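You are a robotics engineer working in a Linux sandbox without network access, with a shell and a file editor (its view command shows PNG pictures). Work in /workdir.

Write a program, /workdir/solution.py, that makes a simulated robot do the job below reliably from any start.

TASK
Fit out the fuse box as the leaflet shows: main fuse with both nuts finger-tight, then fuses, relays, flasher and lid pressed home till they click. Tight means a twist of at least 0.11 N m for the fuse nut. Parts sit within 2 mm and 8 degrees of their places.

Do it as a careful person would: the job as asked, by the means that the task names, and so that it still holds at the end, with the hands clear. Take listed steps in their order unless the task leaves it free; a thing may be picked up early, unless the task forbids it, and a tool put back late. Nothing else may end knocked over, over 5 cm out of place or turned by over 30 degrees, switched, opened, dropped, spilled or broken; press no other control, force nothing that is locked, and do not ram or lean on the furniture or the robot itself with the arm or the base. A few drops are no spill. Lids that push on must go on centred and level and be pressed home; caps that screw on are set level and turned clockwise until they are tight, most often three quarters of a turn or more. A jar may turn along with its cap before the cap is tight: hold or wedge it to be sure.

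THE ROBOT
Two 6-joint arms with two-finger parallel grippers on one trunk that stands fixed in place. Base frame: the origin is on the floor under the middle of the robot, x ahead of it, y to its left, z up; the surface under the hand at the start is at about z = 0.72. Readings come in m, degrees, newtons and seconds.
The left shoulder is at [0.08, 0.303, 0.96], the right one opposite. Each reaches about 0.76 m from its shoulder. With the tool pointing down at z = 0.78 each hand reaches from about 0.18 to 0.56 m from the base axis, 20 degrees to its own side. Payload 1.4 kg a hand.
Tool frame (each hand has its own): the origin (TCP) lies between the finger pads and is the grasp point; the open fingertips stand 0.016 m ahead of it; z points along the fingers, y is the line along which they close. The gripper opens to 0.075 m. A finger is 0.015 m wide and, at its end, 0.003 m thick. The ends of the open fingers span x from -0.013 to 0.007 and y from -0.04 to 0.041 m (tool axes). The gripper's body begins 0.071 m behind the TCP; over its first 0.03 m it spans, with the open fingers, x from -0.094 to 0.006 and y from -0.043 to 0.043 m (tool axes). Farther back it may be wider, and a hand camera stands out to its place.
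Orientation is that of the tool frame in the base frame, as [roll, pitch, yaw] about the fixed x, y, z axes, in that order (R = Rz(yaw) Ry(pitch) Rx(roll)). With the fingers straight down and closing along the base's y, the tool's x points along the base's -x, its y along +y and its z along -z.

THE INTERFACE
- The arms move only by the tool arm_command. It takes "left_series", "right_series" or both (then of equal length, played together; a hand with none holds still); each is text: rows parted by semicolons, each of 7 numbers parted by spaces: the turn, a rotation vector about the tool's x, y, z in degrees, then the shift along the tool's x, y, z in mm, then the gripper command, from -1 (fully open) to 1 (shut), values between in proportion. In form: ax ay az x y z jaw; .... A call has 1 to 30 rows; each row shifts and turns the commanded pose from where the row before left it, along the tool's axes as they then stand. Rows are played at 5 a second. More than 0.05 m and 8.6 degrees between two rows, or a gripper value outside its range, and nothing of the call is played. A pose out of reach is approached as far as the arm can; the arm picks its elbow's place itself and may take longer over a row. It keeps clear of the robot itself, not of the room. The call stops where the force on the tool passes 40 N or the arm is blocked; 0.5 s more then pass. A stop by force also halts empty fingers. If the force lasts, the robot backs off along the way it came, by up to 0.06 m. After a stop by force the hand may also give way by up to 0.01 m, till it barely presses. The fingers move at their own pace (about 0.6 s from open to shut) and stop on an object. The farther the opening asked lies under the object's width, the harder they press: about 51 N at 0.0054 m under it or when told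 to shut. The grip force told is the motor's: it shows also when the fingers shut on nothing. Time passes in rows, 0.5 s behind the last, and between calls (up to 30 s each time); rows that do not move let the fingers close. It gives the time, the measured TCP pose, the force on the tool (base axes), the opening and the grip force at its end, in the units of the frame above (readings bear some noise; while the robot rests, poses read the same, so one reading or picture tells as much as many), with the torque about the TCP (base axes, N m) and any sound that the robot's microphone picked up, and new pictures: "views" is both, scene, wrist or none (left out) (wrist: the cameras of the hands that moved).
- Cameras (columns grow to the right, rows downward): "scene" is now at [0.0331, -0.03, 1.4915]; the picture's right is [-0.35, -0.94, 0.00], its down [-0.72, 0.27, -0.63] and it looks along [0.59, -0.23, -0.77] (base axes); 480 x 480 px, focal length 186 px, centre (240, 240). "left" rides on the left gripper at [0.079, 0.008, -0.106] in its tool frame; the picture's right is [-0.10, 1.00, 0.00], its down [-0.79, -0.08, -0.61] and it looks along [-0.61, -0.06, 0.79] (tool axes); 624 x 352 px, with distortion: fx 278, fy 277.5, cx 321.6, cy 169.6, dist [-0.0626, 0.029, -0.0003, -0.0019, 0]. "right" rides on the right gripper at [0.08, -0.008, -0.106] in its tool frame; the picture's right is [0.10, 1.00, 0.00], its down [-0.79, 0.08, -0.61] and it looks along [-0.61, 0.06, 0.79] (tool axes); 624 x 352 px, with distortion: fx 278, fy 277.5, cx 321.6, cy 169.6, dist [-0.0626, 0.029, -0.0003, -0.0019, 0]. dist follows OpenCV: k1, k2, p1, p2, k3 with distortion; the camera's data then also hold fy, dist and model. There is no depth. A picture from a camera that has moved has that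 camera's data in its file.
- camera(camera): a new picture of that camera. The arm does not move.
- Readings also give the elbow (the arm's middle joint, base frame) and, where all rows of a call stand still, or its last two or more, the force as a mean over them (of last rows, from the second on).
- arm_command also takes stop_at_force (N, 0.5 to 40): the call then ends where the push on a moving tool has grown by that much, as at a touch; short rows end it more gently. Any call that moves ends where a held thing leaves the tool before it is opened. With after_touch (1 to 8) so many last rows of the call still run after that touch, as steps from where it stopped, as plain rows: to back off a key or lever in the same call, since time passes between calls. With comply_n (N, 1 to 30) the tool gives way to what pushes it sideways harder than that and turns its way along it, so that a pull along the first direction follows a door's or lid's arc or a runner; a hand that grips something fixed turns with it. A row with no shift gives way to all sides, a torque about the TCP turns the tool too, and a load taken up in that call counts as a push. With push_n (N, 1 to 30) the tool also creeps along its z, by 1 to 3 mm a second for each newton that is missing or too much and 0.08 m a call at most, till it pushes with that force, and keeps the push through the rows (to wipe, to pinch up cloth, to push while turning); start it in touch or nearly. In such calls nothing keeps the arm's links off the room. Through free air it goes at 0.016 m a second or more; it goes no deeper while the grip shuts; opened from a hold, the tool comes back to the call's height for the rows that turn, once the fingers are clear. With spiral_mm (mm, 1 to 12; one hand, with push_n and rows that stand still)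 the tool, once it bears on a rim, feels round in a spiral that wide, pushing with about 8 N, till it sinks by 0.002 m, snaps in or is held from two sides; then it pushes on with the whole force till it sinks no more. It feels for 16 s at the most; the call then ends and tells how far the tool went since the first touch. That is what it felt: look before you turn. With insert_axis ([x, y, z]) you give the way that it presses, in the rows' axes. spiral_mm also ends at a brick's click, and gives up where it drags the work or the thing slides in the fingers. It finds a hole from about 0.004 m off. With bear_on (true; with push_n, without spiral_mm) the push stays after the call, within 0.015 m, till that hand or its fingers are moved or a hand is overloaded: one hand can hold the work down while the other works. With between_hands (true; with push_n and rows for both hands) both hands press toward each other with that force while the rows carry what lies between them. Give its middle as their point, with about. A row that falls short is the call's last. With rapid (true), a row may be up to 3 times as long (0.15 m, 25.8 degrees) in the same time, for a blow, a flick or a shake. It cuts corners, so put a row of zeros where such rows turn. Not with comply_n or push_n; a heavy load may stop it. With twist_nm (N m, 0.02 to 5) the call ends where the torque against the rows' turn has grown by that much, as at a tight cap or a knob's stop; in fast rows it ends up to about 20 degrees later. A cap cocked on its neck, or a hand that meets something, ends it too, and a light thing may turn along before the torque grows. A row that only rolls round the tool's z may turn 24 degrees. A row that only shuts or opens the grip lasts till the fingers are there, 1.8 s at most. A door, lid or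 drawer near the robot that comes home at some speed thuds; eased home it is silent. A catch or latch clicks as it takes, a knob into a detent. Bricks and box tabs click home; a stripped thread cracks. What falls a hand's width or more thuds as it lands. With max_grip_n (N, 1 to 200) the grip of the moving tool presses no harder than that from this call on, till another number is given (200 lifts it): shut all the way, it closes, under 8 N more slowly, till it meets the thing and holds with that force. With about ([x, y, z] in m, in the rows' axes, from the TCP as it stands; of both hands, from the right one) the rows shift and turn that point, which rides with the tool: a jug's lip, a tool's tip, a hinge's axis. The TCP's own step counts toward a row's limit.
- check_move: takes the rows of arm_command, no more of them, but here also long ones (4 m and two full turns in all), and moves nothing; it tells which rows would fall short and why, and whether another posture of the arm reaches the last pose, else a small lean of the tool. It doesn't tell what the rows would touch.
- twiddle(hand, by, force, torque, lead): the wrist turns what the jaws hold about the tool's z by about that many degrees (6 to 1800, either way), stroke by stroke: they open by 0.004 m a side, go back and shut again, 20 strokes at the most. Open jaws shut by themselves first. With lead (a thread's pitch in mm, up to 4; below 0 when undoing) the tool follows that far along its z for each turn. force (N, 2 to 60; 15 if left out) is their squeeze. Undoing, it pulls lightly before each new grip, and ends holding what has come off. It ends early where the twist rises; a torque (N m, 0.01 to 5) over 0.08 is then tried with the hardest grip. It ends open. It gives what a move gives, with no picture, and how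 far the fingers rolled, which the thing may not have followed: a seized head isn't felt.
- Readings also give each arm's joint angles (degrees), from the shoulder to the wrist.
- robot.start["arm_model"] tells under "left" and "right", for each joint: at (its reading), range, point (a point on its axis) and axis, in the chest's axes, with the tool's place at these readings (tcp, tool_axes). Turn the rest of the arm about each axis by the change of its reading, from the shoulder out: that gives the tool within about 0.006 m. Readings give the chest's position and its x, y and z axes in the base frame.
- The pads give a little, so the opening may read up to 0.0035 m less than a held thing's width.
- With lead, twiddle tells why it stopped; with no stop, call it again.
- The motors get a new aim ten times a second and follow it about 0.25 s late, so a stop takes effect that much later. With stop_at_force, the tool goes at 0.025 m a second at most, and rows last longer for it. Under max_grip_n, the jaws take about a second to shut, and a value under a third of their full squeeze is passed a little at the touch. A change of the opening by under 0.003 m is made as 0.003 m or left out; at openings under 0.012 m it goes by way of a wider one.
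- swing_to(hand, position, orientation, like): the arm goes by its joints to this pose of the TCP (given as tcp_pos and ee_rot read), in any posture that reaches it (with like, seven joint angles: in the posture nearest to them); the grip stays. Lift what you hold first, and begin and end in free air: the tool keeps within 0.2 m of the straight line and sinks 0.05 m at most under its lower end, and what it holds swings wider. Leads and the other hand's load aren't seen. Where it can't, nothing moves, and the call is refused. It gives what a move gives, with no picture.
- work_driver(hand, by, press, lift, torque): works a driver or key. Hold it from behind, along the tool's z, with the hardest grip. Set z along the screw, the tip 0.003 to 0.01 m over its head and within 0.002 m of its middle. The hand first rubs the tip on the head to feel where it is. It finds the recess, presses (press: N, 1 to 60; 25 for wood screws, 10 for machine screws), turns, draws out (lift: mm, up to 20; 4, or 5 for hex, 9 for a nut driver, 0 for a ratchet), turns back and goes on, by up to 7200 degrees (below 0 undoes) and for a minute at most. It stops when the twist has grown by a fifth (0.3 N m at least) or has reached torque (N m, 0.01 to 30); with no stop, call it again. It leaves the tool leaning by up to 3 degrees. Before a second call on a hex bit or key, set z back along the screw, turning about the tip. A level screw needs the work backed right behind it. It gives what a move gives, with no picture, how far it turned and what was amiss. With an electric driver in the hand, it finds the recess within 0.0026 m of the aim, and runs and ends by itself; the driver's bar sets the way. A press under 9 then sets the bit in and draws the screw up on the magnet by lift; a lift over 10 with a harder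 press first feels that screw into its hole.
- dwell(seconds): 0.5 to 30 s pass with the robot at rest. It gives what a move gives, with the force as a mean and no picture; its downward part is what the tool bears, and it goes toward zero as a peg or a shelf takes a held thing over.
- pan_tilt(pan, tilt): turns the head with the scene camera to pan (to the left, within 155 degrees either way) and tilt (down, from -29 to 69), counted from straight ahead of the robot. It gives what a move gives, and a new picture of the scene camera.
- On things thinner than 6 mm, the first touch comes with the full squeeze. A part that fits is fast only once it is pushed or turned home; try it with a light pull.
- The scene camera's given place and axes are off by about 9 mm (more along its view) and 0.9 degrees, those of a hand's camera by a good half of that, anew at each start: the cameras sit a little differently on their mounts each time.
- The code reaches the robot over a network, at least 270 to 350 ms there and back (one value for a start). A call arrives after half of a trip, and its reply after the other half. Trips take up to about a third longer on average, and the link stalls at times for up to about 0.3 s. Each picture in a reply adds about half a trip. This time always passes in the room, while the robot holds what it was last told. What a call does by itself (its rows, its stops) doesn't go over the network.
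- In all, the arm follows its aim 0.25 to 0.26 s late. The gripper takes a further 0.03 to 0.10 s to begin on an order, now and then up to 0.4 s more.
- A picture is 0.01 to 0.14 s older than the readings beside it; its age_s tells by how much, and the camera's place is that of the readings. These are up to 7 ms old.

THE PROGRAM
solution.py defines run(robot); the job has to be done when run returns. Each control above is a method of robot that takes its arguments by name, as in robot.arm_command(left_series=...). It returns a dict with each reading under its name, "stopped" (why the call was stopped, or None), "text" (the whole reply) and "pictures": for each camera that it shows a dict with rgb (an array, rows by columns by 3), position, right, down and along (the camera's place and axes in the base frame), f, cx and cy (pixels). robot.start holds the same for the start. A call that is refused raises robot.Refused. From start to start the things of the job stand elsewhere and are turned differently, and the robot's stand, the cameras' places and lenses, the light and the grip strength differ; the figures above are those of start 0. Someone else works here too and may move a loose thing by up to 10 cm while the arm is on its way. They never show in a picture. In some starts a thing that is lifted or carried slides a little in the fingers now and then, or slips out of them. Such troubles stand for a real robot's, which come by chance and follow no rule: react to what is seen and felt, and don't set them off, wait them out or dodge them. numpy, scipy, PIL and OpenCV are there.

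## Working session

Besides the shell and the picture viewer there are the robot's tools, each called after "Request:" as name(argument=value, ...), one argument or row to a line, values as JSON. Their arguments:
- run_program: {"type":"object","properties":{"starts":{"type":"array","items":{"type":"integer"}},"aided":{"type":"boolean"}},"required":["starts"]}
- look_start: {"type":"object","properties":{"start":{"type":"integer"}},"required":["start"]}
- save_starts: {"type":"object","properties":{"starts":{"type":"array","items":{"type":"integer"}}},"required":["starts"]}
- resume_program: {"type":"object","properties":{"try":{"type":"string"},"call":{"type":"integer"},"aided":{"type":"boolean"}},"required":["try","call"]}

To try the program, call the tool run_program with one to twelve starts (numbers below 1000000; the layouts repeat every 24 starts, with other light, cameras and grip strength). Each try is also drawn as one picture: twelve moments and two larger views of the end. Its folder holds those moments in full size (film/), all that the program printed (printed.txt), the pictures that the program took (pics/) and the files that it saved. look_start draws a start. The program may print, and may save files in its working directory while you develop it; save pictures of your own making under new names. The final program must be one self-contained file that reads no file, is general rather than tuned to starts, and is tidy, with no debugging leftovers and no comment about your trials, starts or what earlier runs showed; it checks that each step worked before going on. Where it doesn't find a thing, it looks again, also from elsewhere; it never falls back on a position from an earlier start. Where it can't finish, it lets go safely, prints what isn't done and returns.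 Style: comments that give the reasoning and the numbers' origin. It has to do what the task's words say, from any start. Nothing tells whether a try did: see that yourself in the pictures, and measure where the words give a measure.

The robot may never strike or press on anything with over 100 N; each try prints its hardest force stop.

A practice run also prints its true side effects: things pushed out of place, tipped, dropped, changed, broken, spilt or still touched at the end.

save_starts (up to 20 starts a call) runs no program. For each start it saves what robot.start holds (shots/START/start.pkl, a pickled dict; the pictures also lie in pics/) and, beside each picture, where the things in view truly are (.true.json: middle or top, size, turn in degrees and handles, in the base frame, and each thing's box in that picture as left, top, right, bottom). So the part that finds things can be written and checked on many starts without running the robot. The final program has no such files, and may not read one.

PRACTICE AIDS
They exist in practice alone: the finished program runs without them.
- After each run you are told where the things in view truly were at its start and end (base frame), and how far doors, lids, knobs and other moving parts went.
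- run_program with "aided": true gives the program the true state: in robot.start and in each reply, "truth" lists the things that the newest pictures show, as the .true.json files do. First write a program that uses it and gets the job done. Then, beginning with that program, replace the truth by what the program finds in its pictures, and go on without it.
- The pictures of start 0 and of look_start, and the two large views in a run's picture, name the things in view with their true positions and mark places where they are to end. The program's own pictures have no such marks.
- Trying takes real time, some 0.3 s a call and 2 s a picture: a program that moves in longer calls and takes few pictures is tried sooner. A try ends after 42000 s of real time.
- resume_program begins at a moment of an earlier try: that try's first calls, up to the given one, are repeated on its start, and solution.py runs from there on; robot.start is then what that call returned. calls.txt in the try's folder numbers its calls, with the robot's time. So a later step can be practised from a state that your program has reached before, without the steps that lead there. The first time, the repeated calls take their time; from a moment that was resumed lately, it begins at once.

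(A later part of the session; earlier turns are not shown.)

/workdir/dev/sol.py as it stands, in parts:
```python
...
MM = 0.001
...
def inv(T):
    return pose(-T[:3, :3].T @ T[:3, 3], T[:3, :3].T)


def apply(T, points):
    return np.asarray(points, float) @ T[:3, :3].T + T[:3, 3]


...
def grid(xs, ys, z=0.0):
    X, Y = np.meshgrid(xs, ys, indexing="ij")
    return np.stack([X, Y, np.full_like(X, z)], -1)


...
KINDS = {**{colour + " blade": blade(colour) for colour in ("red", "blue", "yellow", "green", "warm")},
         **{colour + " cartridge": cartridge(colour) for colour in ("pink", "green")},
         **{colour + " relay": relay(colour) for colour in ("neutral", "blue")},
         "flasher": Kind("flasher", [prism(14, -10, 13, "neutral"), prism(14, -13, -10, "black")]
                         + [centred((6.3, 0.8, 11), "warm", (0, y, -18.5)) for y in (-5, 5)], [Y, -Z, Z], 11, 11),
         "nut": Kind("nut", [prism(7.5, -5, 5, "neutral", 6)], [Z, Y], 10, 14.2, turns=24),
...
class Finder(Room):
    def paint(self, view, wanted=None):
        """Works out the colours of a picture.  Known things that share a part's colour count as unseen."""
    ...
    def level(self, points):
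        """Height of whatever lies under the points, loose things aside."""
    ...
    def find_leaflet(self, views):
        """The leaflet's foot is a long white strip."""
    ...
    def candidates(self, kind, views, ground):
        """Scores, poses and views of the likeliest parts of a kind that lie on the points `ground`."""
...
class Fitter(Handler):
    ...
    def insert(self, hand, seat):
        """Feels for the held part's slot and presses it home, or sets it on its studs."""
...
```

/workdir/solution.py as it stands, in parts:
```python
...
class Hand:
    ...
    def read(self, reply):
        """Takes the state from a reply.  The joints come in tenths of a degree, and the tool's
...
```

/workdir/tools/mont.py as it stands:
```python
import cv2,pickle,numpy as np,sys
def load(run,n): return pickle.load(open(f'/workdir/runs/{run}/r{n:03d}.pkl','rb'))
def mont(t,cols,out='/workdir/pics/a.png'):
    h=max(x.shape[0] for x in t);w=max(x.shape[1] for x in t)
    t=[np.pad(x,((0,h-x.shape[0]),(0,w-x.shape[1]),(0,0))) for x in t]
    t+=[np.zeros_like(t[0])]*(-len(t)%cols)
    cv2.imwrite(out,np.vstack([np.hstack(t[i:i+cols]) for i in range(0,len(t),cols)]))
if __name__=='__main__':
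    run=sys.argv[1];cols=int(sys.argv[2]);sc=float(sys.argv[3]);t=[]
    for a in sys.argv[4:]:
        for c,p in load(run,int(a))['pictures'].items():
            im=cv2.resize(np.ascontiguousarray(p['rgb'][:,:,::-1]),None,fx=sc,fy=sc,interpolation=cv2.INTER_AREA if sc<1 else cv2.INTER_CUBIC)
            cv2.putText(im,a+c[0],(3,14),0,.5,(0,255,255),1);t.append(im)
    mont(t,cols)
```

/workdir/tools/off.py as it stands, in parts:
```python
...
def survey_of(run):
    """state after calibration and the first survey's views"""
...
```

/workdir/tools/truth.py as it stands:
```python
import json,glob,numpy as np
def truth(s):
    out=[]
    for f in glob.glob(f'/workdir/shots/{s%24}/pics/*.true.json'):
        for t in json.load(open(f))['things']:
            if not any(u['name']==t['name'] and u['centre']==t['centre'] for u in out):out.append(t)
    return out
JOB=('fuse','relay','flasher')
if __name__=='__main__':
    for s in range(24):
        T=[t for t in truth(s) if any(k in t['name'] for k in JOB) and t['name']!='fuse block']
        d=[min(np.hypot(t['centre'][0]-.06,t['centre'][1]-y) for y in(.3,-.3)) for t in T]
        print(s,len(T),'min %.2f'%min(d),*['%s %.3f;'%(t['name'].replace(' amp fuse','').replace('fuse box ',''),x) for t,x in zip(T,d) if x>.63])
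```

```bash
cd /workdir; cat src/s6_find.py
```

```text
# ---------------------------------------------------------------- finding the parts

# Large parts first, so that their pins do not pass for small ones; those that look alike compete.
SEARCH_ORDER = (("lid",), ("main", "relay", "flasher"), ("cartridge",), ("blade",), ("nut",))


def local_peaks(values, radius, least):
    """The rows and columns of the local maxima, highest first."""
    top = cv2.dilate(values, np.ones((2 * radius + 1,) * 2))
    places = np.argwhere((values == top) & (values > least))
    return places[np.argsort(-values[tuple(places.T)])]


def is_black(T, views):
    """Whether the top of a relay-sized thing is black (0.55 of the bench's brightness or less, where it does not glare)
    or grey (0.9 or more)."""
    top = T[:3, 3] + grid(*[np.arange(-8, 9, 2) * MM] * 2, 12 * MM)
    return any(np.median(view.colour(view.project(top), "shade")) < -0.19 for view in views)


def gleam(kind, T, views):
    """How much a thing looks like bare steel, from 0 to 1: in places as bright as the bench, in others half as bright."""
    spots = apply(T, 0.9 * kind.shape.skin[kind.colour][0])[None]
    dull, bright = np.mean([np.percentile(view.colour(view.project(spots), "shade"), (5, 85)) for view in views], 0)
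    return np.clip([(bright + 0.17) / 0.12, 0.4 + (bright - dull) / 0.6], 0, 1).prod()


def hollow(T, views):
    """Whether the top of a nut shows its hole, which is at least a quarter darker than the metal round it."""
    rim = prism(5.3, 4, 5, None, 12).corners[None, 1::2]
    metal, hole = [np.mean([view.colour(view.project(apply(T, rim * (size, size, 1))), "shade") for view in views]) for size in (1, 0.3)]
    return metal - hole > 0.07


class Finder(Room):
    def paint(self, view, wanted=None):
        """Works out the colours of a picture.  Known things that share a part's colour count as unseen."""
        def clear_of(T, *bodies):
            return view.outside([apply(T, fill(cuboid(body.corners.min(0), body.corners.max(0)), 0.05)) for body in bodies], 1)

        lid = self.parts[-1]
        view.free = view.free * clear_of(np.eye(4), PLATE) * (1 - clear_of(self.box, BENCH))
        if self.leaflet is not None:
            view.free = view.free * clear_of(self.leaflet, brick((-4, -225, 0), (60, 225, 330), None))
        case, block = clear_of(self.box, CASE, LEDGE, *BOLTS, *POSTS), clear_of(self.block, BLOCK)
        bench = 1 - clear_of(self.box, brick((-280, -500, -29), (190, 300, -28), None))
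        classify(view, bench * view.free * case * block > 0, clear_of(self.box, FLANGES) == 0)
        haze = 1 if lid.T is None or lid is wanted else clear_of(lid.T, lid.kind.shape.solids[1])
        for colour, seen in ("dark", case * block), ("neutral", case * haze), ("black", case), ("warm", block):
            view.colours[colour][seen == 0] = 128

    def level(self, points):
        """Height of whatever lies under the points, loose things aside."""
        height = np.full(np.shape(points)[:-1], self.bench)
        for body in FLANGES, *BOLTS, CASE, BLOCK:
            flat = apply(inv(self.block if body is BLOCK else self.box), points)[..., :2]
            low, high = body.corners.min(0), body.corners.max(0)
            height[((flat > low[:2]) & (flat < high[:2])).all(-1)] = self.box[2, 3] + high[2]
        return height

    def rested(self, kind, T):
        """The poses T, raised or lowered until the part bears on what is under it."""
        points = kind.shape.edges[0, ::3] @ T[:, :3, :3].transpose(0, 2, 1)
        heights = (self.level(T[:, None, :3, 3] + 0.85 * points) - points[..., 2]).max(1)
        return poses(np.c_[T[:, :2, 3], heights], T[:, :3, :3])

    def unhidden(self, view, point, without=()):
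        """A mask of the pixels in which no known thing stands between the camera and `point`."""
        bodies = []
        for S, half in self.solids([self.parts[-1], *without]):        # the lid is clear
            here, eye = apply(inv(S), [point, view.centre])
            k = (np.abs(here) - half).argmax()        # the face that parts the body from the point
            if 0 < abs(here[k]) - half[k] < 0.08 and eye[k] * np.sign(here[k]) < half[k] and half.max() < 0.15:
                bodies.append(apply(S, fill(cuboid(-half, half), 0.05)))
        return view.outside(bodies, 1)

    def showing(self, views, point, size, count=3):
        """The views that show a thing of this size at `point` best: whole, near and steep."""
        spots, ranked, clear = cuboid((-size, -size, 0), (size, size, size / 2))[None], [], []
        for view in views:
            ray, share = view.centre - point, view.sample(view.project(point + 1.3 * spots), view.free).mean()
            if ray @ view.T[:3, 2] < 0 and share > 0.6:
                ranked.append((ray @ ray / ray[2] / share ** 4, view))
        for rank, view in sorted(ranked, key=lambda item: item[0])[:2 * count]:
            mask = self.unhidden(view, point)
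            share = view.sample(view.project(point + 0.6 * spots), mask).mean()
            if share > 0.3:
                clear.append((rank / share ** 4, view, mask))
        clear.sort(key=lambda item: item[0])
        return [view.masked(mask) for rank, view, mask in clear[:count] if rank < 2.5 * clear[0][0]]

    def find_leaflet(self, views):
        """The leaflet's foot is a long white strip."""
        for view in views:
            self.paint(view)
        cell = 2 * MM
        xs, ys = np.arange(0.1, 0.34, cell), np.arange(-0.4, 0.5, cell)
        paper = evidence(views, apply(self.box, grid(xs, ys, -BOX_HEIGHT)), "neutral")

        def draw(yaw):
            x, y, _ = np.moveaxis(apply(turn(z=-yaw), grid(np.arange(-30, 31) * cell, np.arange(-125, 126) * cell)), -1, 0)
            return np.where((x > 0) & (np.abs(y) < 0.21), 1, -1).astype(np.float32) * (np.abs(x) < 0.016) * (np.abs(y) < 0.245)

        _, yaw, row, column = best_matches(paper, draw, np.arange(-10, 10.1, 0.5) * DEG)[0]
        self.leaflet = self.box @ shift(xs[row], ys[column], -BOX_HEIGHT) @ turn(z=yaw) @ LEAFLET_LEAN

    def block_astray(self, view):
        """Whether a painted view shows wood where the block should not be."""
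        around = apply(self.block, grid(*[np.arange(-0.22, 0.22, 4 * MM)] * 2, BLOCK.corners[:, 2].max()))
        wood = evidence([view.masked(view.outside([apply(self.block, fill(BLOCK.corners, 0.05))]))], around, "wood")
        return (cv2.erode(wood, np.ones((3, 3))) > 0.3).sum() > 8        # more than any brown part makes

    def find_block(self):
        """The block is loose, so it may have been moved."""
        views = self.pictures([(apply(self.block, (0, y, 0)), -UP) for y in (-0.06, 0.06)], 0.28)
        for view in views:
            self.paint(view)
        cell = 2 * MM
        xs, ys = np.arange(-0.3, 0.3, cell), np.arange(-0.56, 0.0, cell)
        wood = evidence(views, apply(self.box, grid(xs, ys, BLOCK.corners[:, 2].max())), "wood")

        def draw(yaw):
            beyond = (np.abs(apply(turn(z=-yaw), grid(*[np.arange(-78, 79) * cell] * 2))) - BLOCK.corners.max(0))[..., :2].max(-1)
            return (-np.sign(beyond) * (beyond < 0.015)).astype(np.float32)

        _, yaw, row, column = best_matches(wood, draw, np.arange(-90, 90, 2) * DEG)[0]
        T = self.box @ shift(xs[row], ys[column]) @ turn(z=yaw)
        self.block = fit_edges(Shape([BLOCK], False), T, views, np.array([3, 3, 0.1, 0.1, 0.1, 2]) * U6)[0]

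    def fit_resting(self, kind, up, point, views):
        """The pose near `point` at which a part that lies with `up` upward best explains the views."""
        score = functools.partial(agreement, kind.shape, views=views)
        x, y, yaw = combinations(point[0] + np.array([-3, 3]) * MM, point[1] + np.array([-3, 3]) * MM, np.arange(0, 360, 15) * DEG)
        T = kind.resting(up, x, y, yaw, self.level(point))
        starts = [T]
        if kind.name == "flasher":        # it may have rolled, and its colour alone may as well suit it lying crosswise
            starts = [np.concatenate([T[yaw // (np.pi / 2) == k] @ turn(z=roll * DEG) for roll in (0, 45, 90, 135)]) for k in range(4)]
        fits = [(T, self.sharpen(kind, T, views, [2, 2, 0.1, 0.1, 0.1, 8]))
                for start in starts for T in [evolve(score, start, np.array([2, 2, 0, 0, 0, 8]) * U6)]]
        T, level = max(fits, key=lambda fit: fit[1][0] * crispness(kind.shape, fit[1][1], views) ** 2)
        around = self.level(point + cuboid((-1, -1, 0), (1, 1, 0)) * kind.shape.high.max() * 1.3)
        if kind.name == "lid" or np.ptp(around) < 1 * MM:
            return level
        T = evolve(score, T[None], np.array([3, 3, 0, 14, 14, 8]) * U6, 7, mend=functools.partial(self.rested, kind))
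        score, T = self.sharpen(kind, T, views, [2, 2, 0.7, 5, 5, 8])
        T[2, 3] += max(0, self.bench - apply(T, kind.body.corners)[:, 2].min())
        return (score, T) if score > level[0] - 0.03 else level

    def sharpen(self, kind, T, views, spread):
        """Draws the pose onto the edges; returns how well it then fits, and the pose."""
        sharp, _ = fit_edges(kind.shape, T, views, spread * U6, reach=6 if kind.name == "lid" else 3)
        before, after = overlap(kind.shape, T, views), overlap(kind.shape, sharp, views)
        return (after, sharp) if after > before - 0.12 else (before, T)

    def candidates(self, kind, views, ground):
        """Scores, poses and views of the likeliest parts of a kind that lie on the points `ground`."""
        points = ground + (0, 0, kind.resting(kind.ups[0], 0, 0, 0.0, 0)[2, 3] + 1 * MM)
        plane = evidence(views, points, kind.colour)
        if kind.name == "lid":        # its dark handle lies in the middle of a haze
            plane = np.minimum(plane, 3 * cv2.blur(evidence(views, points, "haze"), (45, 45)))
        width = np.prod(kind.half) ** (1 / 3) / np.linalg.norm(points[1, 0] - points[0, 0])
        blobs = cv2.GaussianBlur(plane.clip(0), (0, 0), 0.6 * width) - cv2.GaussianBlur(plane.clip(0), (0, 0), 1.5 * width)
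        peaks = [point for point in points[tuple(local_peaks(blobs, int(1.5 * width), 0.08).T)] if not self.occupied(point)]
        options, upset = [], any(part.upset for part in self.parts if part.kind is kind and part.T is None)
        for point in peaks[:9 if kind.colour in ("neutral", "dark") else 5]:
            seen = self.showing(views, point, kind.half.max())
            if seen:
                fits = [self.fit_resting(kind, kind.ups[0], point, seen)]
                odd = 0.2 < fits[0][0] < 0.6 and kind.colour not in ("neutral", "dark")
                if odd or upset and not (kind.name == "nut" and hollow(fits[0][1], seen)):
                    ups = kind.ups[1:-1 if kind.name == "blade" and point[2] < self.bench + 0.015 else None]        # it stands only in a slot
                    fits += [(score - 0.1, T) for up in ups for score, T in [self.fit_resting(kind, up, point, seen)]]
                    log('faces', kind.name, np.array([(s, crispness(kind.shape, T, seen)) for s, T in fits]).ravel())  #DBG
                score, T = max(fits, key=lambda fit: fit[0] * crispness(kind.shape, fit[1], seen) ** 2)
                options.append((score * gleam(kind, T, seen) if kind.name == "nut" else score, T, seen))
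        return [option for option in options if self.possible(kind, option[1])]

    def possible(self, kind, T):
        """Black things may pass for the lid's handle, but then the lid would be inside a fixture."""
        points = apply(shift(z=6 * MM) @ T, kind.shape.edges[0]).astype(np.float32)
        return kind.name != "lid" or clearances(np.eye(4)[None], points, 0 * points[:, 0], self.solids(self.parts))[0] > -5 * MM

    def occupied(self, point):
        bodies = [bounds(body, part.T) for part in self.parts if part.T is not None for body in part.kind.shape.solids]
        return any(np.all(np.abs(apply(inv(S), point)) < half + 3 * MM) for S, half in bodies + [bounds(post, self.box) for post in POSTS])

    def detect(self, views, least):
        """Places those parts that are missing and that the views show with a score over `least`."""
        for view in views:
            self.paint(view)
        ground = apply(self.box, grid(np.arange(-0.32, 0.32, 2 * MM), np.arange(-0.56, 0.52, 2 * MM)))
        ground[..., 2] = self.level(ground)
        for names in SEARCH_ORDER:
            missing = [part for part in self.parts if part.T is None and part.kind.name in names]
            options = [(*option, kind) for kind in dict.fromkeys(part.kind for part in missing) for option in self.candidates(kind, views, ground)]
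            for score, T, seen, kind in sorted(options, key=lambda option: -option[0]):
                black = is_black(T, seen) != (kind.name == "flasher" and T[2, 2] < -0.5)        # the flasher's foot is black
                part = next((part for part in missing if part.T is None and part.kind is kind and part.black in (None, black)), None)
                if score > 0.15: log('cand', kind.colour, kind.name, '%.2f' % score, apply(inv(self.box), T[:3, 3]) / MM, part is not None and not self.occupied(T[:3, 3]))  #DBG
                if part is not None and score > least and not self.occupied(T[:3, 3]):
                    part.T, part.ends = read_print(kind, T, views, self.bodies(self.parts[-1:])), [LETTERING] * 2
                    part.score = score  #DBG
            if missing and "lid" in names:
                for view in views:
                    self.paint(view)

    def survey(self, step=0.0):
        """Views of the whole bench around the box; `step` shifts them."""
        places = [(x, y) for x in (-0.22, -0.11, 0.0, 0.1, 0.19) for y in (0.27, 0.1, -0.07, -0.24, -0.41)] + [(-0.08, 0.44), (0.1, 0.44)]
        return self.pictures([(apply(self.box, (x - step / 2, y + step, -BOX_HEIGHT)), -UP) for x, y in places], 0.26)

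    def close_looks(self, parts):
        """Near views of parts; of those with print on their head, from both ends."""
        return self.pictures([(part.T[:3, 3], unit(-UP + side * part.T[:3, 2] * (1, 1, 0))) for part in parts
                              if part.kind.name != "lid" for side in ((0.8, -0.8) if part.kind.name in PRINTED else (0,))], 0.17)

    def confirm(self, views):
        """Takes near views of all that might be a missing part, and places those that hold up."""
        for view in views:
            self.paint(view)
        if any(map(self.block_astray, views)):
            self.find_block()
        for _ in range(2):
            missing = [part for part in self.parts if part.T is None]
            self.detect(views, 0.15)
            guessed = [part for part in missing if part.T is not None]
            if guessed:
                views += self.close_looks(guessed)
                for part in guessed:
                    part.T = None
                self.detect(views, 0.33)
            if not guessed or all(part.T is not None for part in missing):
                break

    def search(self, wanted, near=None):
        """Finds the wanted parts: first around the point `near`, then all over the bench."""
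        if near is not None:
            spots = near * (1, 1, 0) + self.bench * UP + np.array([(-0.05, 0, 0), (0.05, 0.04, 0), (0.05, -0.04, 0)])
            self.confirm(self.pictures([(spot, -UP) for spot in spots], 0.24))
        for step in (0.0, 0.08, -0.05):
            if any(part.T is None for part in wanted):
                views = self.survey(step)
                if self.leaflet is None:
                    self.find_leaflet(views)
                for part in self.parts:        # one may have been moved, or taken for another
                    part.upset |= part.T is None and step != 0
                    part.T = part.T if part.fitted else None
                self.confirm(views)
        for part in wanted: log('FOUND', part.name, *(() if part.T is None else ('%.2f' % part.score, part.T[:3, 3], part.T[2, :3])))  #DBG

    def search_again(self, part):
        near, part.T, part.upset = None if part.T is None else part.T[:3, 3], None, True
        self.search([part], near)
        if part.T is None:
            raise Lost("the %s was not found" % part.name)

    def locate(self, part, view, read=True):
        """Corrects a lying part's pose by a near view.  Returns False if that shows it is not there."""
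        kind, turning = part.kind, 3 if part.kind.name == "flasher" else 7        # a round thing looks alike from all sides
        self.paint(view, part)
        view = view.masked(self.unhidden(view, part.T[:3, 3], [part]))
        shown = view.sample(view.project(apply(part.T, kind.opaque.edges[:1])), view.free).mean()
        T = evolve(functools.partial(agreement, kind.shape, views=[view]), part.T[None], np.array([2.5, 2.5, 0.5, 0, 0, turning]) * U6)
        score, T = self.sharpen(kind, T, [view], [2, 2, 0.7, 0.5, 0.5, turning])
        T = slide(T, part.T, view, np.array([2, 2, 0.7]))
        better = crispness(kind.shape, T, [view]) > 0.9 * crispness(kind.shape, part.T, [view])
        log('locate', part.name, '%.2f shown %.2f' % (score, shown), better, (T - part.T)[:3, 3] / MM, rotvec(T[:3, :3] @ part.T[:3, :3].T) / DEG); shot(view, [(kind.shape, T)], 'loc %.2f %.2f %d' % (score, shown, better))  #DBG
        if better and score > (0.25 if shown > 0.8 else 0.45):
            part.T = read_print(kind, T, [view], self.bodies([part, self.parts[-1]]), part.ends) if read else T
        return score > 0.25 or shown < 0.6

    def trace_held(self, kind, T, views, sideways, depth):
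        """The pose of a held part as the last view has it.  It is sought within 6 mm along the tool's x, and
        `sideways` mm along its y; `depth` tells how likely it is to be off along z, compared with x."""
        view, bare = copy.copy(views[-1]), [copy.copy(view) for view in views]
        fingers = [(Solid(corners / MM, None), hand.tool()) for hand in self.hands for corners in finger_solids(hand.opening + 1.5 * MM)]
        for other in bare:
            other.T, other.free = view.T, view.outside([])
        self.paint(view)
        view = view.masked(view.outside([apply(S, body.corners) for body, S in fingers], 2))
        steps = grid(np.arange(-6, 6.1, 0.25), np.linspace(-sideways, sideways, int(6 * sideways) + 1)).reshape(-1, 3)
        options = poses(T[:3, 3] + steps @ view.tool[:3, :3].T * MM, T[:3, :3])
        score = match_edges(kind.opaque, T, bare, fingers, options[:, :3, 3] - T[:3, 3]) - 0.08 * np.log(1 + (steps ** 2).sum(1))
        if kind.colour not in ("neutral", "dark"):
            area, right, wrong = coverage(kind.shape, options, [view])[:, 0]
            score += 6 * (right - wrong) / area
        seen = slide(options[score.argmax()], T, view, np.array([1, min(sideways / 3, 1), depth]), view.tool[:3, :3])
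        log('held', view.hand.side, '%.2f' % score.max(), (seen - T)[:3, 3] @ view.tool[:3, :3] / MM); shot(bare[-1], [(kind.opaque, seen)], 'hand'); keep_held(view, kind, T, self)  #DBG
        return seen

    def in_hand(self, hand, T):
        """Goes to the pose T, and sees whether the held part has slid.  A picture from a little to the
        side tells its edges from those of the things behind it."""
        aside = T @ poses(cuboid((5, 5, 0), (-5, -5, 0)) * MM, np.eye(3))
        self.travel(hand, hand.solve(aside[np.nan_to_num(hand.postures(aside, STRETCHED)[:, 2]).argmax()]))
        kind, first = hand.load.kind, self.look(hand)
        hand.go(T)
        view = self.look(hand)
        hand.check_load()
        seen = self.trace_held(kind, view.tool @ hand.grip, [first, view], 0.7, 0.6)
        hand.grip = inv(view.tool) @ (read_print(kind, seen, [view]) if kind.name == "flasher" else seen)
        hand.grip[1, 3] = np.clip(hand.grip[1, 3], -0.7 * MM, 0.7 * MM)        # the fingers centre it

    def box_in(self, view):
        """The box's pose as a picture has it, or else as the last one had it."""
        hand, covers = view.hand, [(part.kind, part.T) for part in self.parts if part.fitted]
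        if hand.load is not None:
            covers.append((hand.load.kind, view.tool @ hand.grip))
        box = sight_box(view, self.box, [apply(inv(self.box) @ T, body.corners).clip((-1, -1, 0)) for kind, T in covers
                                         for body in kind.shape.solids[:1 if kind.name == "lid" else None]])     # the lid is clear
        log('box', *(() if box is None else (view.marks[0], between(self.box, box) / U6)))  #DBG
        hand.box = hand.box if box is None else box
        return hand.box
```

```bash
cd /workdir; cat tools/tfind.py; cat tools/off.py; grep -n '"dark"\|"black"' src/*.py | grep -v s6_find; ls runs/063_start1050 runs/063_start1050/cp; cat src/s3k_kinds.py | sed -n '95,165p'
```

```text
import sys;sys.path.insert(0,'/workdir/tools')
from off import *
from truth import truth
t=[]
for run in sys.argv[1:] or ALL:
    r,V=survey_of(run); t0=time.time(); r.find_leaflet(V); r.detect(V,.25); t2=time.time()
    T=truth(int(run.split('start')[-1])); o=[]
    for p in r.parts:
        if p.T is None: o.append('MISSING %s;'%p.name); t.append(np.zeros((88,88,3),np.uint8)); continue
        c=apply(p.T,(p.kind.shape.low+p.kind.shape.high)/2); th=min(T,key=lambda t:np.linalg.norm(t['centre']-c)); d=np.linalg.norm(th['centre']-c)/MM
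        if d<15 and not any(w in p.name for w in {"ten":["10 A"],"fifteen":["15 A"],"twenty":["20 A"],"thirty":["30 A f"],"five":["5 A"]}.get(th["name"].split()[0],[th["name"].replace("fuse ","").replace("box ","").split()[0]])): o.append("WRONG %s=%s;"%(p.name,th["name"]))
        if p.score<.5 or 7<d<25: o.append('%s %.2f %s %.0f;'%(p.name,p.score,th['name'] if d<25 else '',d))
        v=(r.showing(V,p.T[:3,3],.01) or V)[0]; size=2.2*278*(p.kind.shape.high-p.kind.shape.low).max()/np.linalg.norm(v.centre-c)*(.6 if p.kind.name in('lid','main') else 1)
        t.append(cv2.resize(draw(v,[(p.kind.shape,p.T)],c,size,176/size),(88,88),interpolation=cv2.INTER_AREA))
    print(run[9:],'%.1fs'%(t2-t0),*o)
mont(t,18)
import sys,glob,pickle,re,time;sys.path[:0]=['/workdir/dev','/workdir/tools']
from sol import *
import sol
from mont import mont
def RUN(r): return sorted(glob.glob('/workdir/runs/'+r+('' if 'start' in r else '_*')))[-1]
def state(run,name,k=0): return sol.restore(None,sorted(glob.glob(RUN(run)+'/cp/*%s*.pkl'%name))[k])
def views(r,run,ns):
    V=[]
    for n in ns:
        v=load_view(RUN(run),n)
        if v.side=='scene': continue
        v.hand=r.hands[v.side=='right'];V.append(v)
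    return V
def survey_of(run):
    """state after calibration and the first survey's views"""
    if run.startswith('017'):
        import smos
        V,box,H=smos.survey_views(RUN(run))
        class Rb: start=pickle.load(open(RUN(run)+'/start.pkl','rb'))
        r=Fitter(Rb); r.hands=[H['left'],H['right']]; r.box=box; r.block=box@BLOCK_PLACE
        for v in V: v.free=v.free.copy()
        return r,V
    L=open(RUN(run)+'/log.txt').read().splitlines(); k=[i for i,l in enumerate(L) if 'checkpoint calibrated' in l][0]
    a=int(L[k].split()[1]); b=int([l for l in L[k:] if ' cand ' in l][0].split()[1])
    r=state(run,'calibrated'); r.parts=parts_list(); return r,views(r,run,range(a+1,b+1))[:27]
ALL=['017_start%d'%s for s in (9,16,20,23)]+['031_start%d'%s for s in (4,13,15,22)]+['044_start%d'%s for s in (24,25,26,27,29,31,34,35,36,38,42,43)]
def found(run):
    r,V=survey_of(run); r.leaflet,T=pickle.load(open('/workdir/dev/found%s.pkl'%run.split('start')[-1],'rb'))
    for p,t in zip(r.parts,T): p.T=t
    return r,V
src/s3k_kinds.py:133:         "flasher": Kind("flasher", [prism(14, -10, 13, "neutral"), prism(14, -13, -10, "black")]
src/s3k_kinds.py:138:         "lid": Kind("lid", [centred((14.5, 50, 14), "dark"), brick((-71, -98.5, -52), (71, 98.5, -7), None)], [Z], 11.5, 5.5)}
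src/s4v_vision.py:33:    maps = {"dark": -5 * (planes[2] + 0.3), "shade": planes[2] / 2, "haze": 20 * (blue - 0.07)}
src/s4v_vision.py:38:    maps["black"] = np.minimum(maps["dark"], maps["neutral"])
runs/063_start1050:
calls.txt
cp
film
film.png
log.txt
pics
printed.txt
solution.py
trace.txt
v

runs/063_start1050/cp:
0000231.2_calibrated.pkl
0000575.0_found.pkl
        """Grips that leave its head free for the other hand."""
        out = min(self.depth + 2.5 * MM, 1.22 * self.half[2])
        if up[2] < -0.5:
            return [Grip(self, up, Y, -30 * DEG, 2 * self.half[2] - out)]        # the hands cannot face each other squarely
        return [Grip(self, up, np.cross(Z, up), lean * DEG, self.deepest(up), out) for lean in (0, -15, -30, 12)]

    def prying_grips(self):
        """Grips by its ends, right down to what it is plugged into."""
        return [Grip(self, Z, across, 0.0, 2 * self.half[2]) for across in (X, -X)]

    def any_grips(self, up, asides=(0,)):
        """Grips for moving it."""
        return [Grip(self, up, across, lean * DEG, self.deepest(up) * share, aside=aside * MM) for aside in asides
                for across in self.acrosses(up) for lean in (0, 15, 30, 40, 50, -20, -37, -40) for share in (1.0, 0.7)]


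def centred(size, colour, at=(0, 0, 0)):
    return brick(np.array(at) - np.array(size) / 2, np.array(at) + np.array(size) / 2, colour)


def blade(colour):
    pins = [centred((5.2, 0.7, 6.5), "neutral", (x, 0, -9.4)) for x in (-4.65, 4.65)]
    return Kind("blade", [centred((19.1, 5.1, 12.3), colour)] + pins, [Y, X, Z], 7, 6.5)


def cartridge(colour):
    return Kind("cartridge", [centred((12, 14, 22), colour)], [X, Y, Z], 6, 12.5)


def relay(colour):
    pins = [centred((0.8, 6.3, 11), "warm", (8.4, 0, -18))]
    pins += [centred((6.3, 0.8, 11), "warm", (x, y, -18)) for x, y in ((0, 8.4), (0, -8.4), (-8.0, 0))]
    return Kind("relay", [centred((28, 28, 25), colour)] + pins, [-Y, -Z, Z], 11, 11, turns=1)


KINDS = {**{colour + " blade": blade(colour) for colour in ("red", "blue", "yellow", "green", "warm")},
         **{colour + " cartridge": cartridge(colour) for colour in ("pink", "green")},
         **{colour + " relay": relay(colour) for colour in ("neutral", "blue")},
         "flasher": Kind("flasher", [prism(14, -10, 13, "neutral"), prism(14, -13, -10, "black")]
                         + [centred((6.3, 0.8, 11), "warm", (0, y, -18.5)) for y in (-5, 5)], [Y, -Z, Z], 11, 11),
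         "nut": Kind("nut", [prism(7.5, -5, 5, "neutral", 6)], [Z, Y], 10, 14.2, turns=24),
         "main": Kind("main", [centred((18, 26, 12), "neutral")] + [centred((16, 21, 1.5), "warm", (0, y, -5.25)) for y in (-23.5, 23.5)],
                      [Z, -Z, X], 12, 16),
         "lid": Kind("lid", [centred((14.5, 50, 14), "dark"), brick((-71, -98.5, -52), (71, 98.5, -7), None)], [Z], 11.5, 5.5)}


class Part:
    """One part of the job.  `seat` is its pose in the box frame when it is fitted."""

    def __init__(self, name, kind, x, y, z, black=None):
        self.name, self.kind, self.seat = name, KINDS[kind], shift(x * MM, y * MM, z * MM)
        self.black = black      # what tells it from a grey or black part of like shape
        self.T = self.source = None        # where it was last seen, and where it was last lifted from
        self.turned = 0.0       # how far a nut has been screwed on
        self.shunned = []       # places where it could not be laid down
        self.ends = None        # how much lettering its head and its foot have shown from near
        self.upset = False      # whether it may lie on any of its faces
        self.fitted = self.done = self.doubted = self.reread = False


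def parts_list():
    """The parts in the order of the leaflet."""
    blades = [("10 A", "red"), ("15 A", "blue"), ("20 A", "yellow"), ("10 A", "red"),
              ("30 A", "green"), ("15 A", "blue"), ("5 A", "warm"), ("20 A", "yellow")]
    return [Part("main fuse", "main", 0.5, -43, 9.3), Part("left nut", "nut", 0.5, -18, 9.8), Part("right nut", "nut", 0.5, -68, 9.8),
            Part("30 A cartridge", "pink cartridge", 0.6, 74, -1.5), Part("40 A cartridge", "green cartridge", 0.6, 36, -1.5),
            Part("horn relay", "neutral relay", 43.5, 70.1, 12.5, True), Part("fan relay", "blue relay", 43.5, 23.1, 12.5),
            Part("pump relay", "neutral relay", 43.5, -23.9, 12.5, False), Part("flasher", "flasher", 43.5, -70, 13, False),
            *[Part("%s fuse of slot %d" % (rating, k + 1), colour + " blade", -43.4, 70 - 20 * k, 6.15)
              for k, (rating, colour) in enumerate(blades)],
            Part("lid", "lid", 0, 0, 46.5)]
```

```bash
cd /workdir; ls -d runs/*/v | head -40; cat > /tmp/lid.py <<'E'
import sys;sys.path.insert(0,'/workdir/tools')
from off import *
import inspect
src=inspect.getsource(sol.classify)
for run in sys.argv[1:]:
    out=[]
    for th in (0.3,0.2,0.12):
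        exec(src.replace('-5 * (planes[2] + 0.3)','-5 * (planes[2] + %f)'%th),sol.__dict__)
        r,V=survey_of(run); r.find_leaflet(V)
        for v in V: r.paint(v)
        ground = apply(r.box, grid(np.arange(-0.32, 0.32, 2 * MM), np.arange(-0.56, 0.52, 2 * MM)))
        ground[..., 2] = r.level(ground)
        c=sorted([(s,apply(inv(r.box),T[:3,3])[:2]/MM) for s,T,_ in r.candidates(KINDS['lid'],V,ground)],key=lambda x:-x[0])
        out.append(' '.join('%.2f(%d,%d)'%(s,*p) for s,p in c[:2]))
    print(run,' | '.join(out),flush=True)
E
time python3 /tmp/lid.py 063_start1050 063_start1004 063_start1005 063_start1016 063_start1020 063_start1032 063_start1045 063_start1055 059_start95 059_start49 059_start51 059_start69 059_start72 059_start74 059_start82 059_start84
```

```text
runs/017_start16/v
runs/017_start20/v
runs/017_start23/v
runs/017_start9/v
runs/031_start13/v
runs/031_start15/v
runs/031_start22/v
runs/031_start4/v
runs/044_start24/v
runs/044_start25/v
runs/044_start26/v
runs/044_start27/v
runs/044_start29/v
runs/044_start31/v
runs/044_start34/v
runs/044_start35/v
runs/044_start36/v
runs/044_start38/v
runs/044_start42/v
runs/044_start43/v
runs/059_start49/v
runs/059_start51/v
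runs/059_start69/v
runs/059_start72/v
runs/059_start74/v
runs/059_start82/v
runs/059_start84/v
runs/059_start95/v
runs/063_start1004/v
runs/063_start1005/v
runs/063_start1016/v
runs/063_start1020/v
runs/063_start1032/v
runs/063_start1045/v
runs/063_start1050/v
runs/063_start1055/v
063_start1050 0.35(27,381) 0.18(-311,-152) | 0.65(27,381) 0.32(-299,-283) | 0.74(27,381) 0.41(-302,-283)
063_start1004 0.89(190,302) 0.32(-324,-189) | 0.76(186,304) 0.74(185,305) | 0.96(188,302) 0.83(186,304)
063_start1005 0.86(75,315) 0.81(75,315) | 0.89(75,315) 0.85(75,315) | 0.92(75,315) 0.88(75,315)
063_start1016 0.87(49,287) 0.86(49,288) | 0.90(49,287) 0.90(49,287) | 0.92(49,287) 0.92(49,287)
063_start1020 0.85(50,275) 0.83(50,276) | 0.89(50,275) 0.87(50,276) | 0.93(50,275) 0.91(50,276)
063_start1032 0.86(77,266) 0.00(-332,112) | 0.90(77,266) 0.87(78,267) | 0.92(77,266) 0.90(78,267)
063_start1045 0.68(50,238) 0.67(50,238) | 0.84(50,238) 0.34(31,86) | 0.92(50,238) 0.26(-296,308)
063_start1055 0.84(117,287) 0.83(117,287) | 0.86(117,287) 0.86(117,287) | 0.89(117,287) 0.89(117,287)
059_start95 0.86(117,286) 0.79(117,286) | 0.90(117,286) 0.82(117,286) | 0.92(117,286) 0.85(117,286)
059_start49 0.74(68,362) 0.00(56,364) | 0.61(68,362) 0.00(51,363) | 0.64(68,362) 0.17(39,38)
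059_start51 0.90(29,251) 0.88(29,250) | 0.91(29,250) | 0.93(29,251) 0.93(29,250)
059_start69 0.85(74,314) 0.22(-42,79) | 0.90(74,314) 0.44(-27,78) | 0.85(74,314) 0.49(-27,81)
059_start72 0.79(77,265) 0.12(-28,90) | 0.88(77,265) 0.03(-328,248) | 0.92(77,265) 0.00(-319,256)
059_start74 0.82(46,294) 0.79(46,295) | 0.90(46,294) 0.90(46,294) | 0.94(46,294)
059_start82 0.64(86,404) 0.00(-304,304) | 0.43(86,404) 0.26(140,373) | 0.31(139,368) 0.16(92,403)
059_start84 0.82(50,274) 0.80(50,275) | 0.88(50,274) 0.86(50,275) | 0.92(50,274) 0.90(50,275)
real	3m36.776s
user	3m29.327s
sys	0m0.469s
```

```bash
cd /workdir; sed -i 's/(0.3,0.2,0.12)/(0.25,)/' /tmp/lid.py; (python3 /tmp/lid.py 063_start1050 063_start1004 063_start1045 059_start49 059_start69 059_start82 044_start24 044_start25 044_start26 044_start27 044_start29 044_start31 > /tmp/a1 &  python3 /tmp/lid.py 044_start34 044_start35 044_start36 044_start38 044_start42 044_start43 031_start4 031_start13 031_start15 031_start22 > /tmp/a2; wait); cat /tmp/a1 /tmp/a2
```

```text
063_start1050 0.52(27,381) 0.09(-310,-150)
063_start1004 0.90(190,302) 0.35(-323,-189)
063_start1045 0.78(50,238) 0.77(50,238)
059_start49 0.83(68,362) 0.00(51,363)
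059_start69 0.88(74,314) 0.40(-39,79)
059_start82 0.56(86,404) 0.17(-306,316)
044_start24 0.85(77,266) 0.85(77,266)
044_start25 0.83(69,361) 0.50(-14,-78)
044_start26 0.85(46,293) 0.68(46,293)
044_start27 0.80(29,249)
044_start29 0.84(39,239)
044_start31 0.95(187,340) 0.79(116,284)
044_start34 0.85(86,405)
044_start35 0.71(-135,302) 0.01(-311,-260)
044_start36 0.81(50,276) 0.42(-314,-215)
044_start38 0.85(13,237) 0.74(13,236)
044_start42 0.82(26,381) 0.23(319,-500)
044_start43 0.92(-108,402) 0.37(-287,419)
031_start4 0.78(54,265) 0.15(-315,-210)
031_start13 0.84(50,236)
031_start15 0.62(124,270) 0.37(15,81)
031_start22 0.90(74,205) 0.80(74,206)
```

```bash
cd /workdir; tools/ed dev/full.py <<'E'
sub('s4v','-5 * (planes[2] + 0.3)','-5 * (planes[2] + 0.27)')
E
cat dev/full.py; tail -5 solution.py; python3 -c "import ast;ast.parse(open('solution.py').read())"; cat tools/prune; find . -type f | wc -l
```

```text
_run = run
def run(robot):
    _D['limit'] = 210 * 60
    try: _run(robot)
    except _Stop: print('time')
_run = run
def run(robot):
    _D['limit'] = 210 * 60
    try: _run(robot)
    except _Stop: print('time')
#!/bin/bash
# tools/prune RUNPREFIX...: drop the bulk of finished runs (a restore keeps only ~20000 files)
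for p in "$@"; do for d in /workdir/runs/$p*; do rm -rf $d/s $d/h $d/v $d/pics; done; done; find /workdir -type f | wc -l
9446
```

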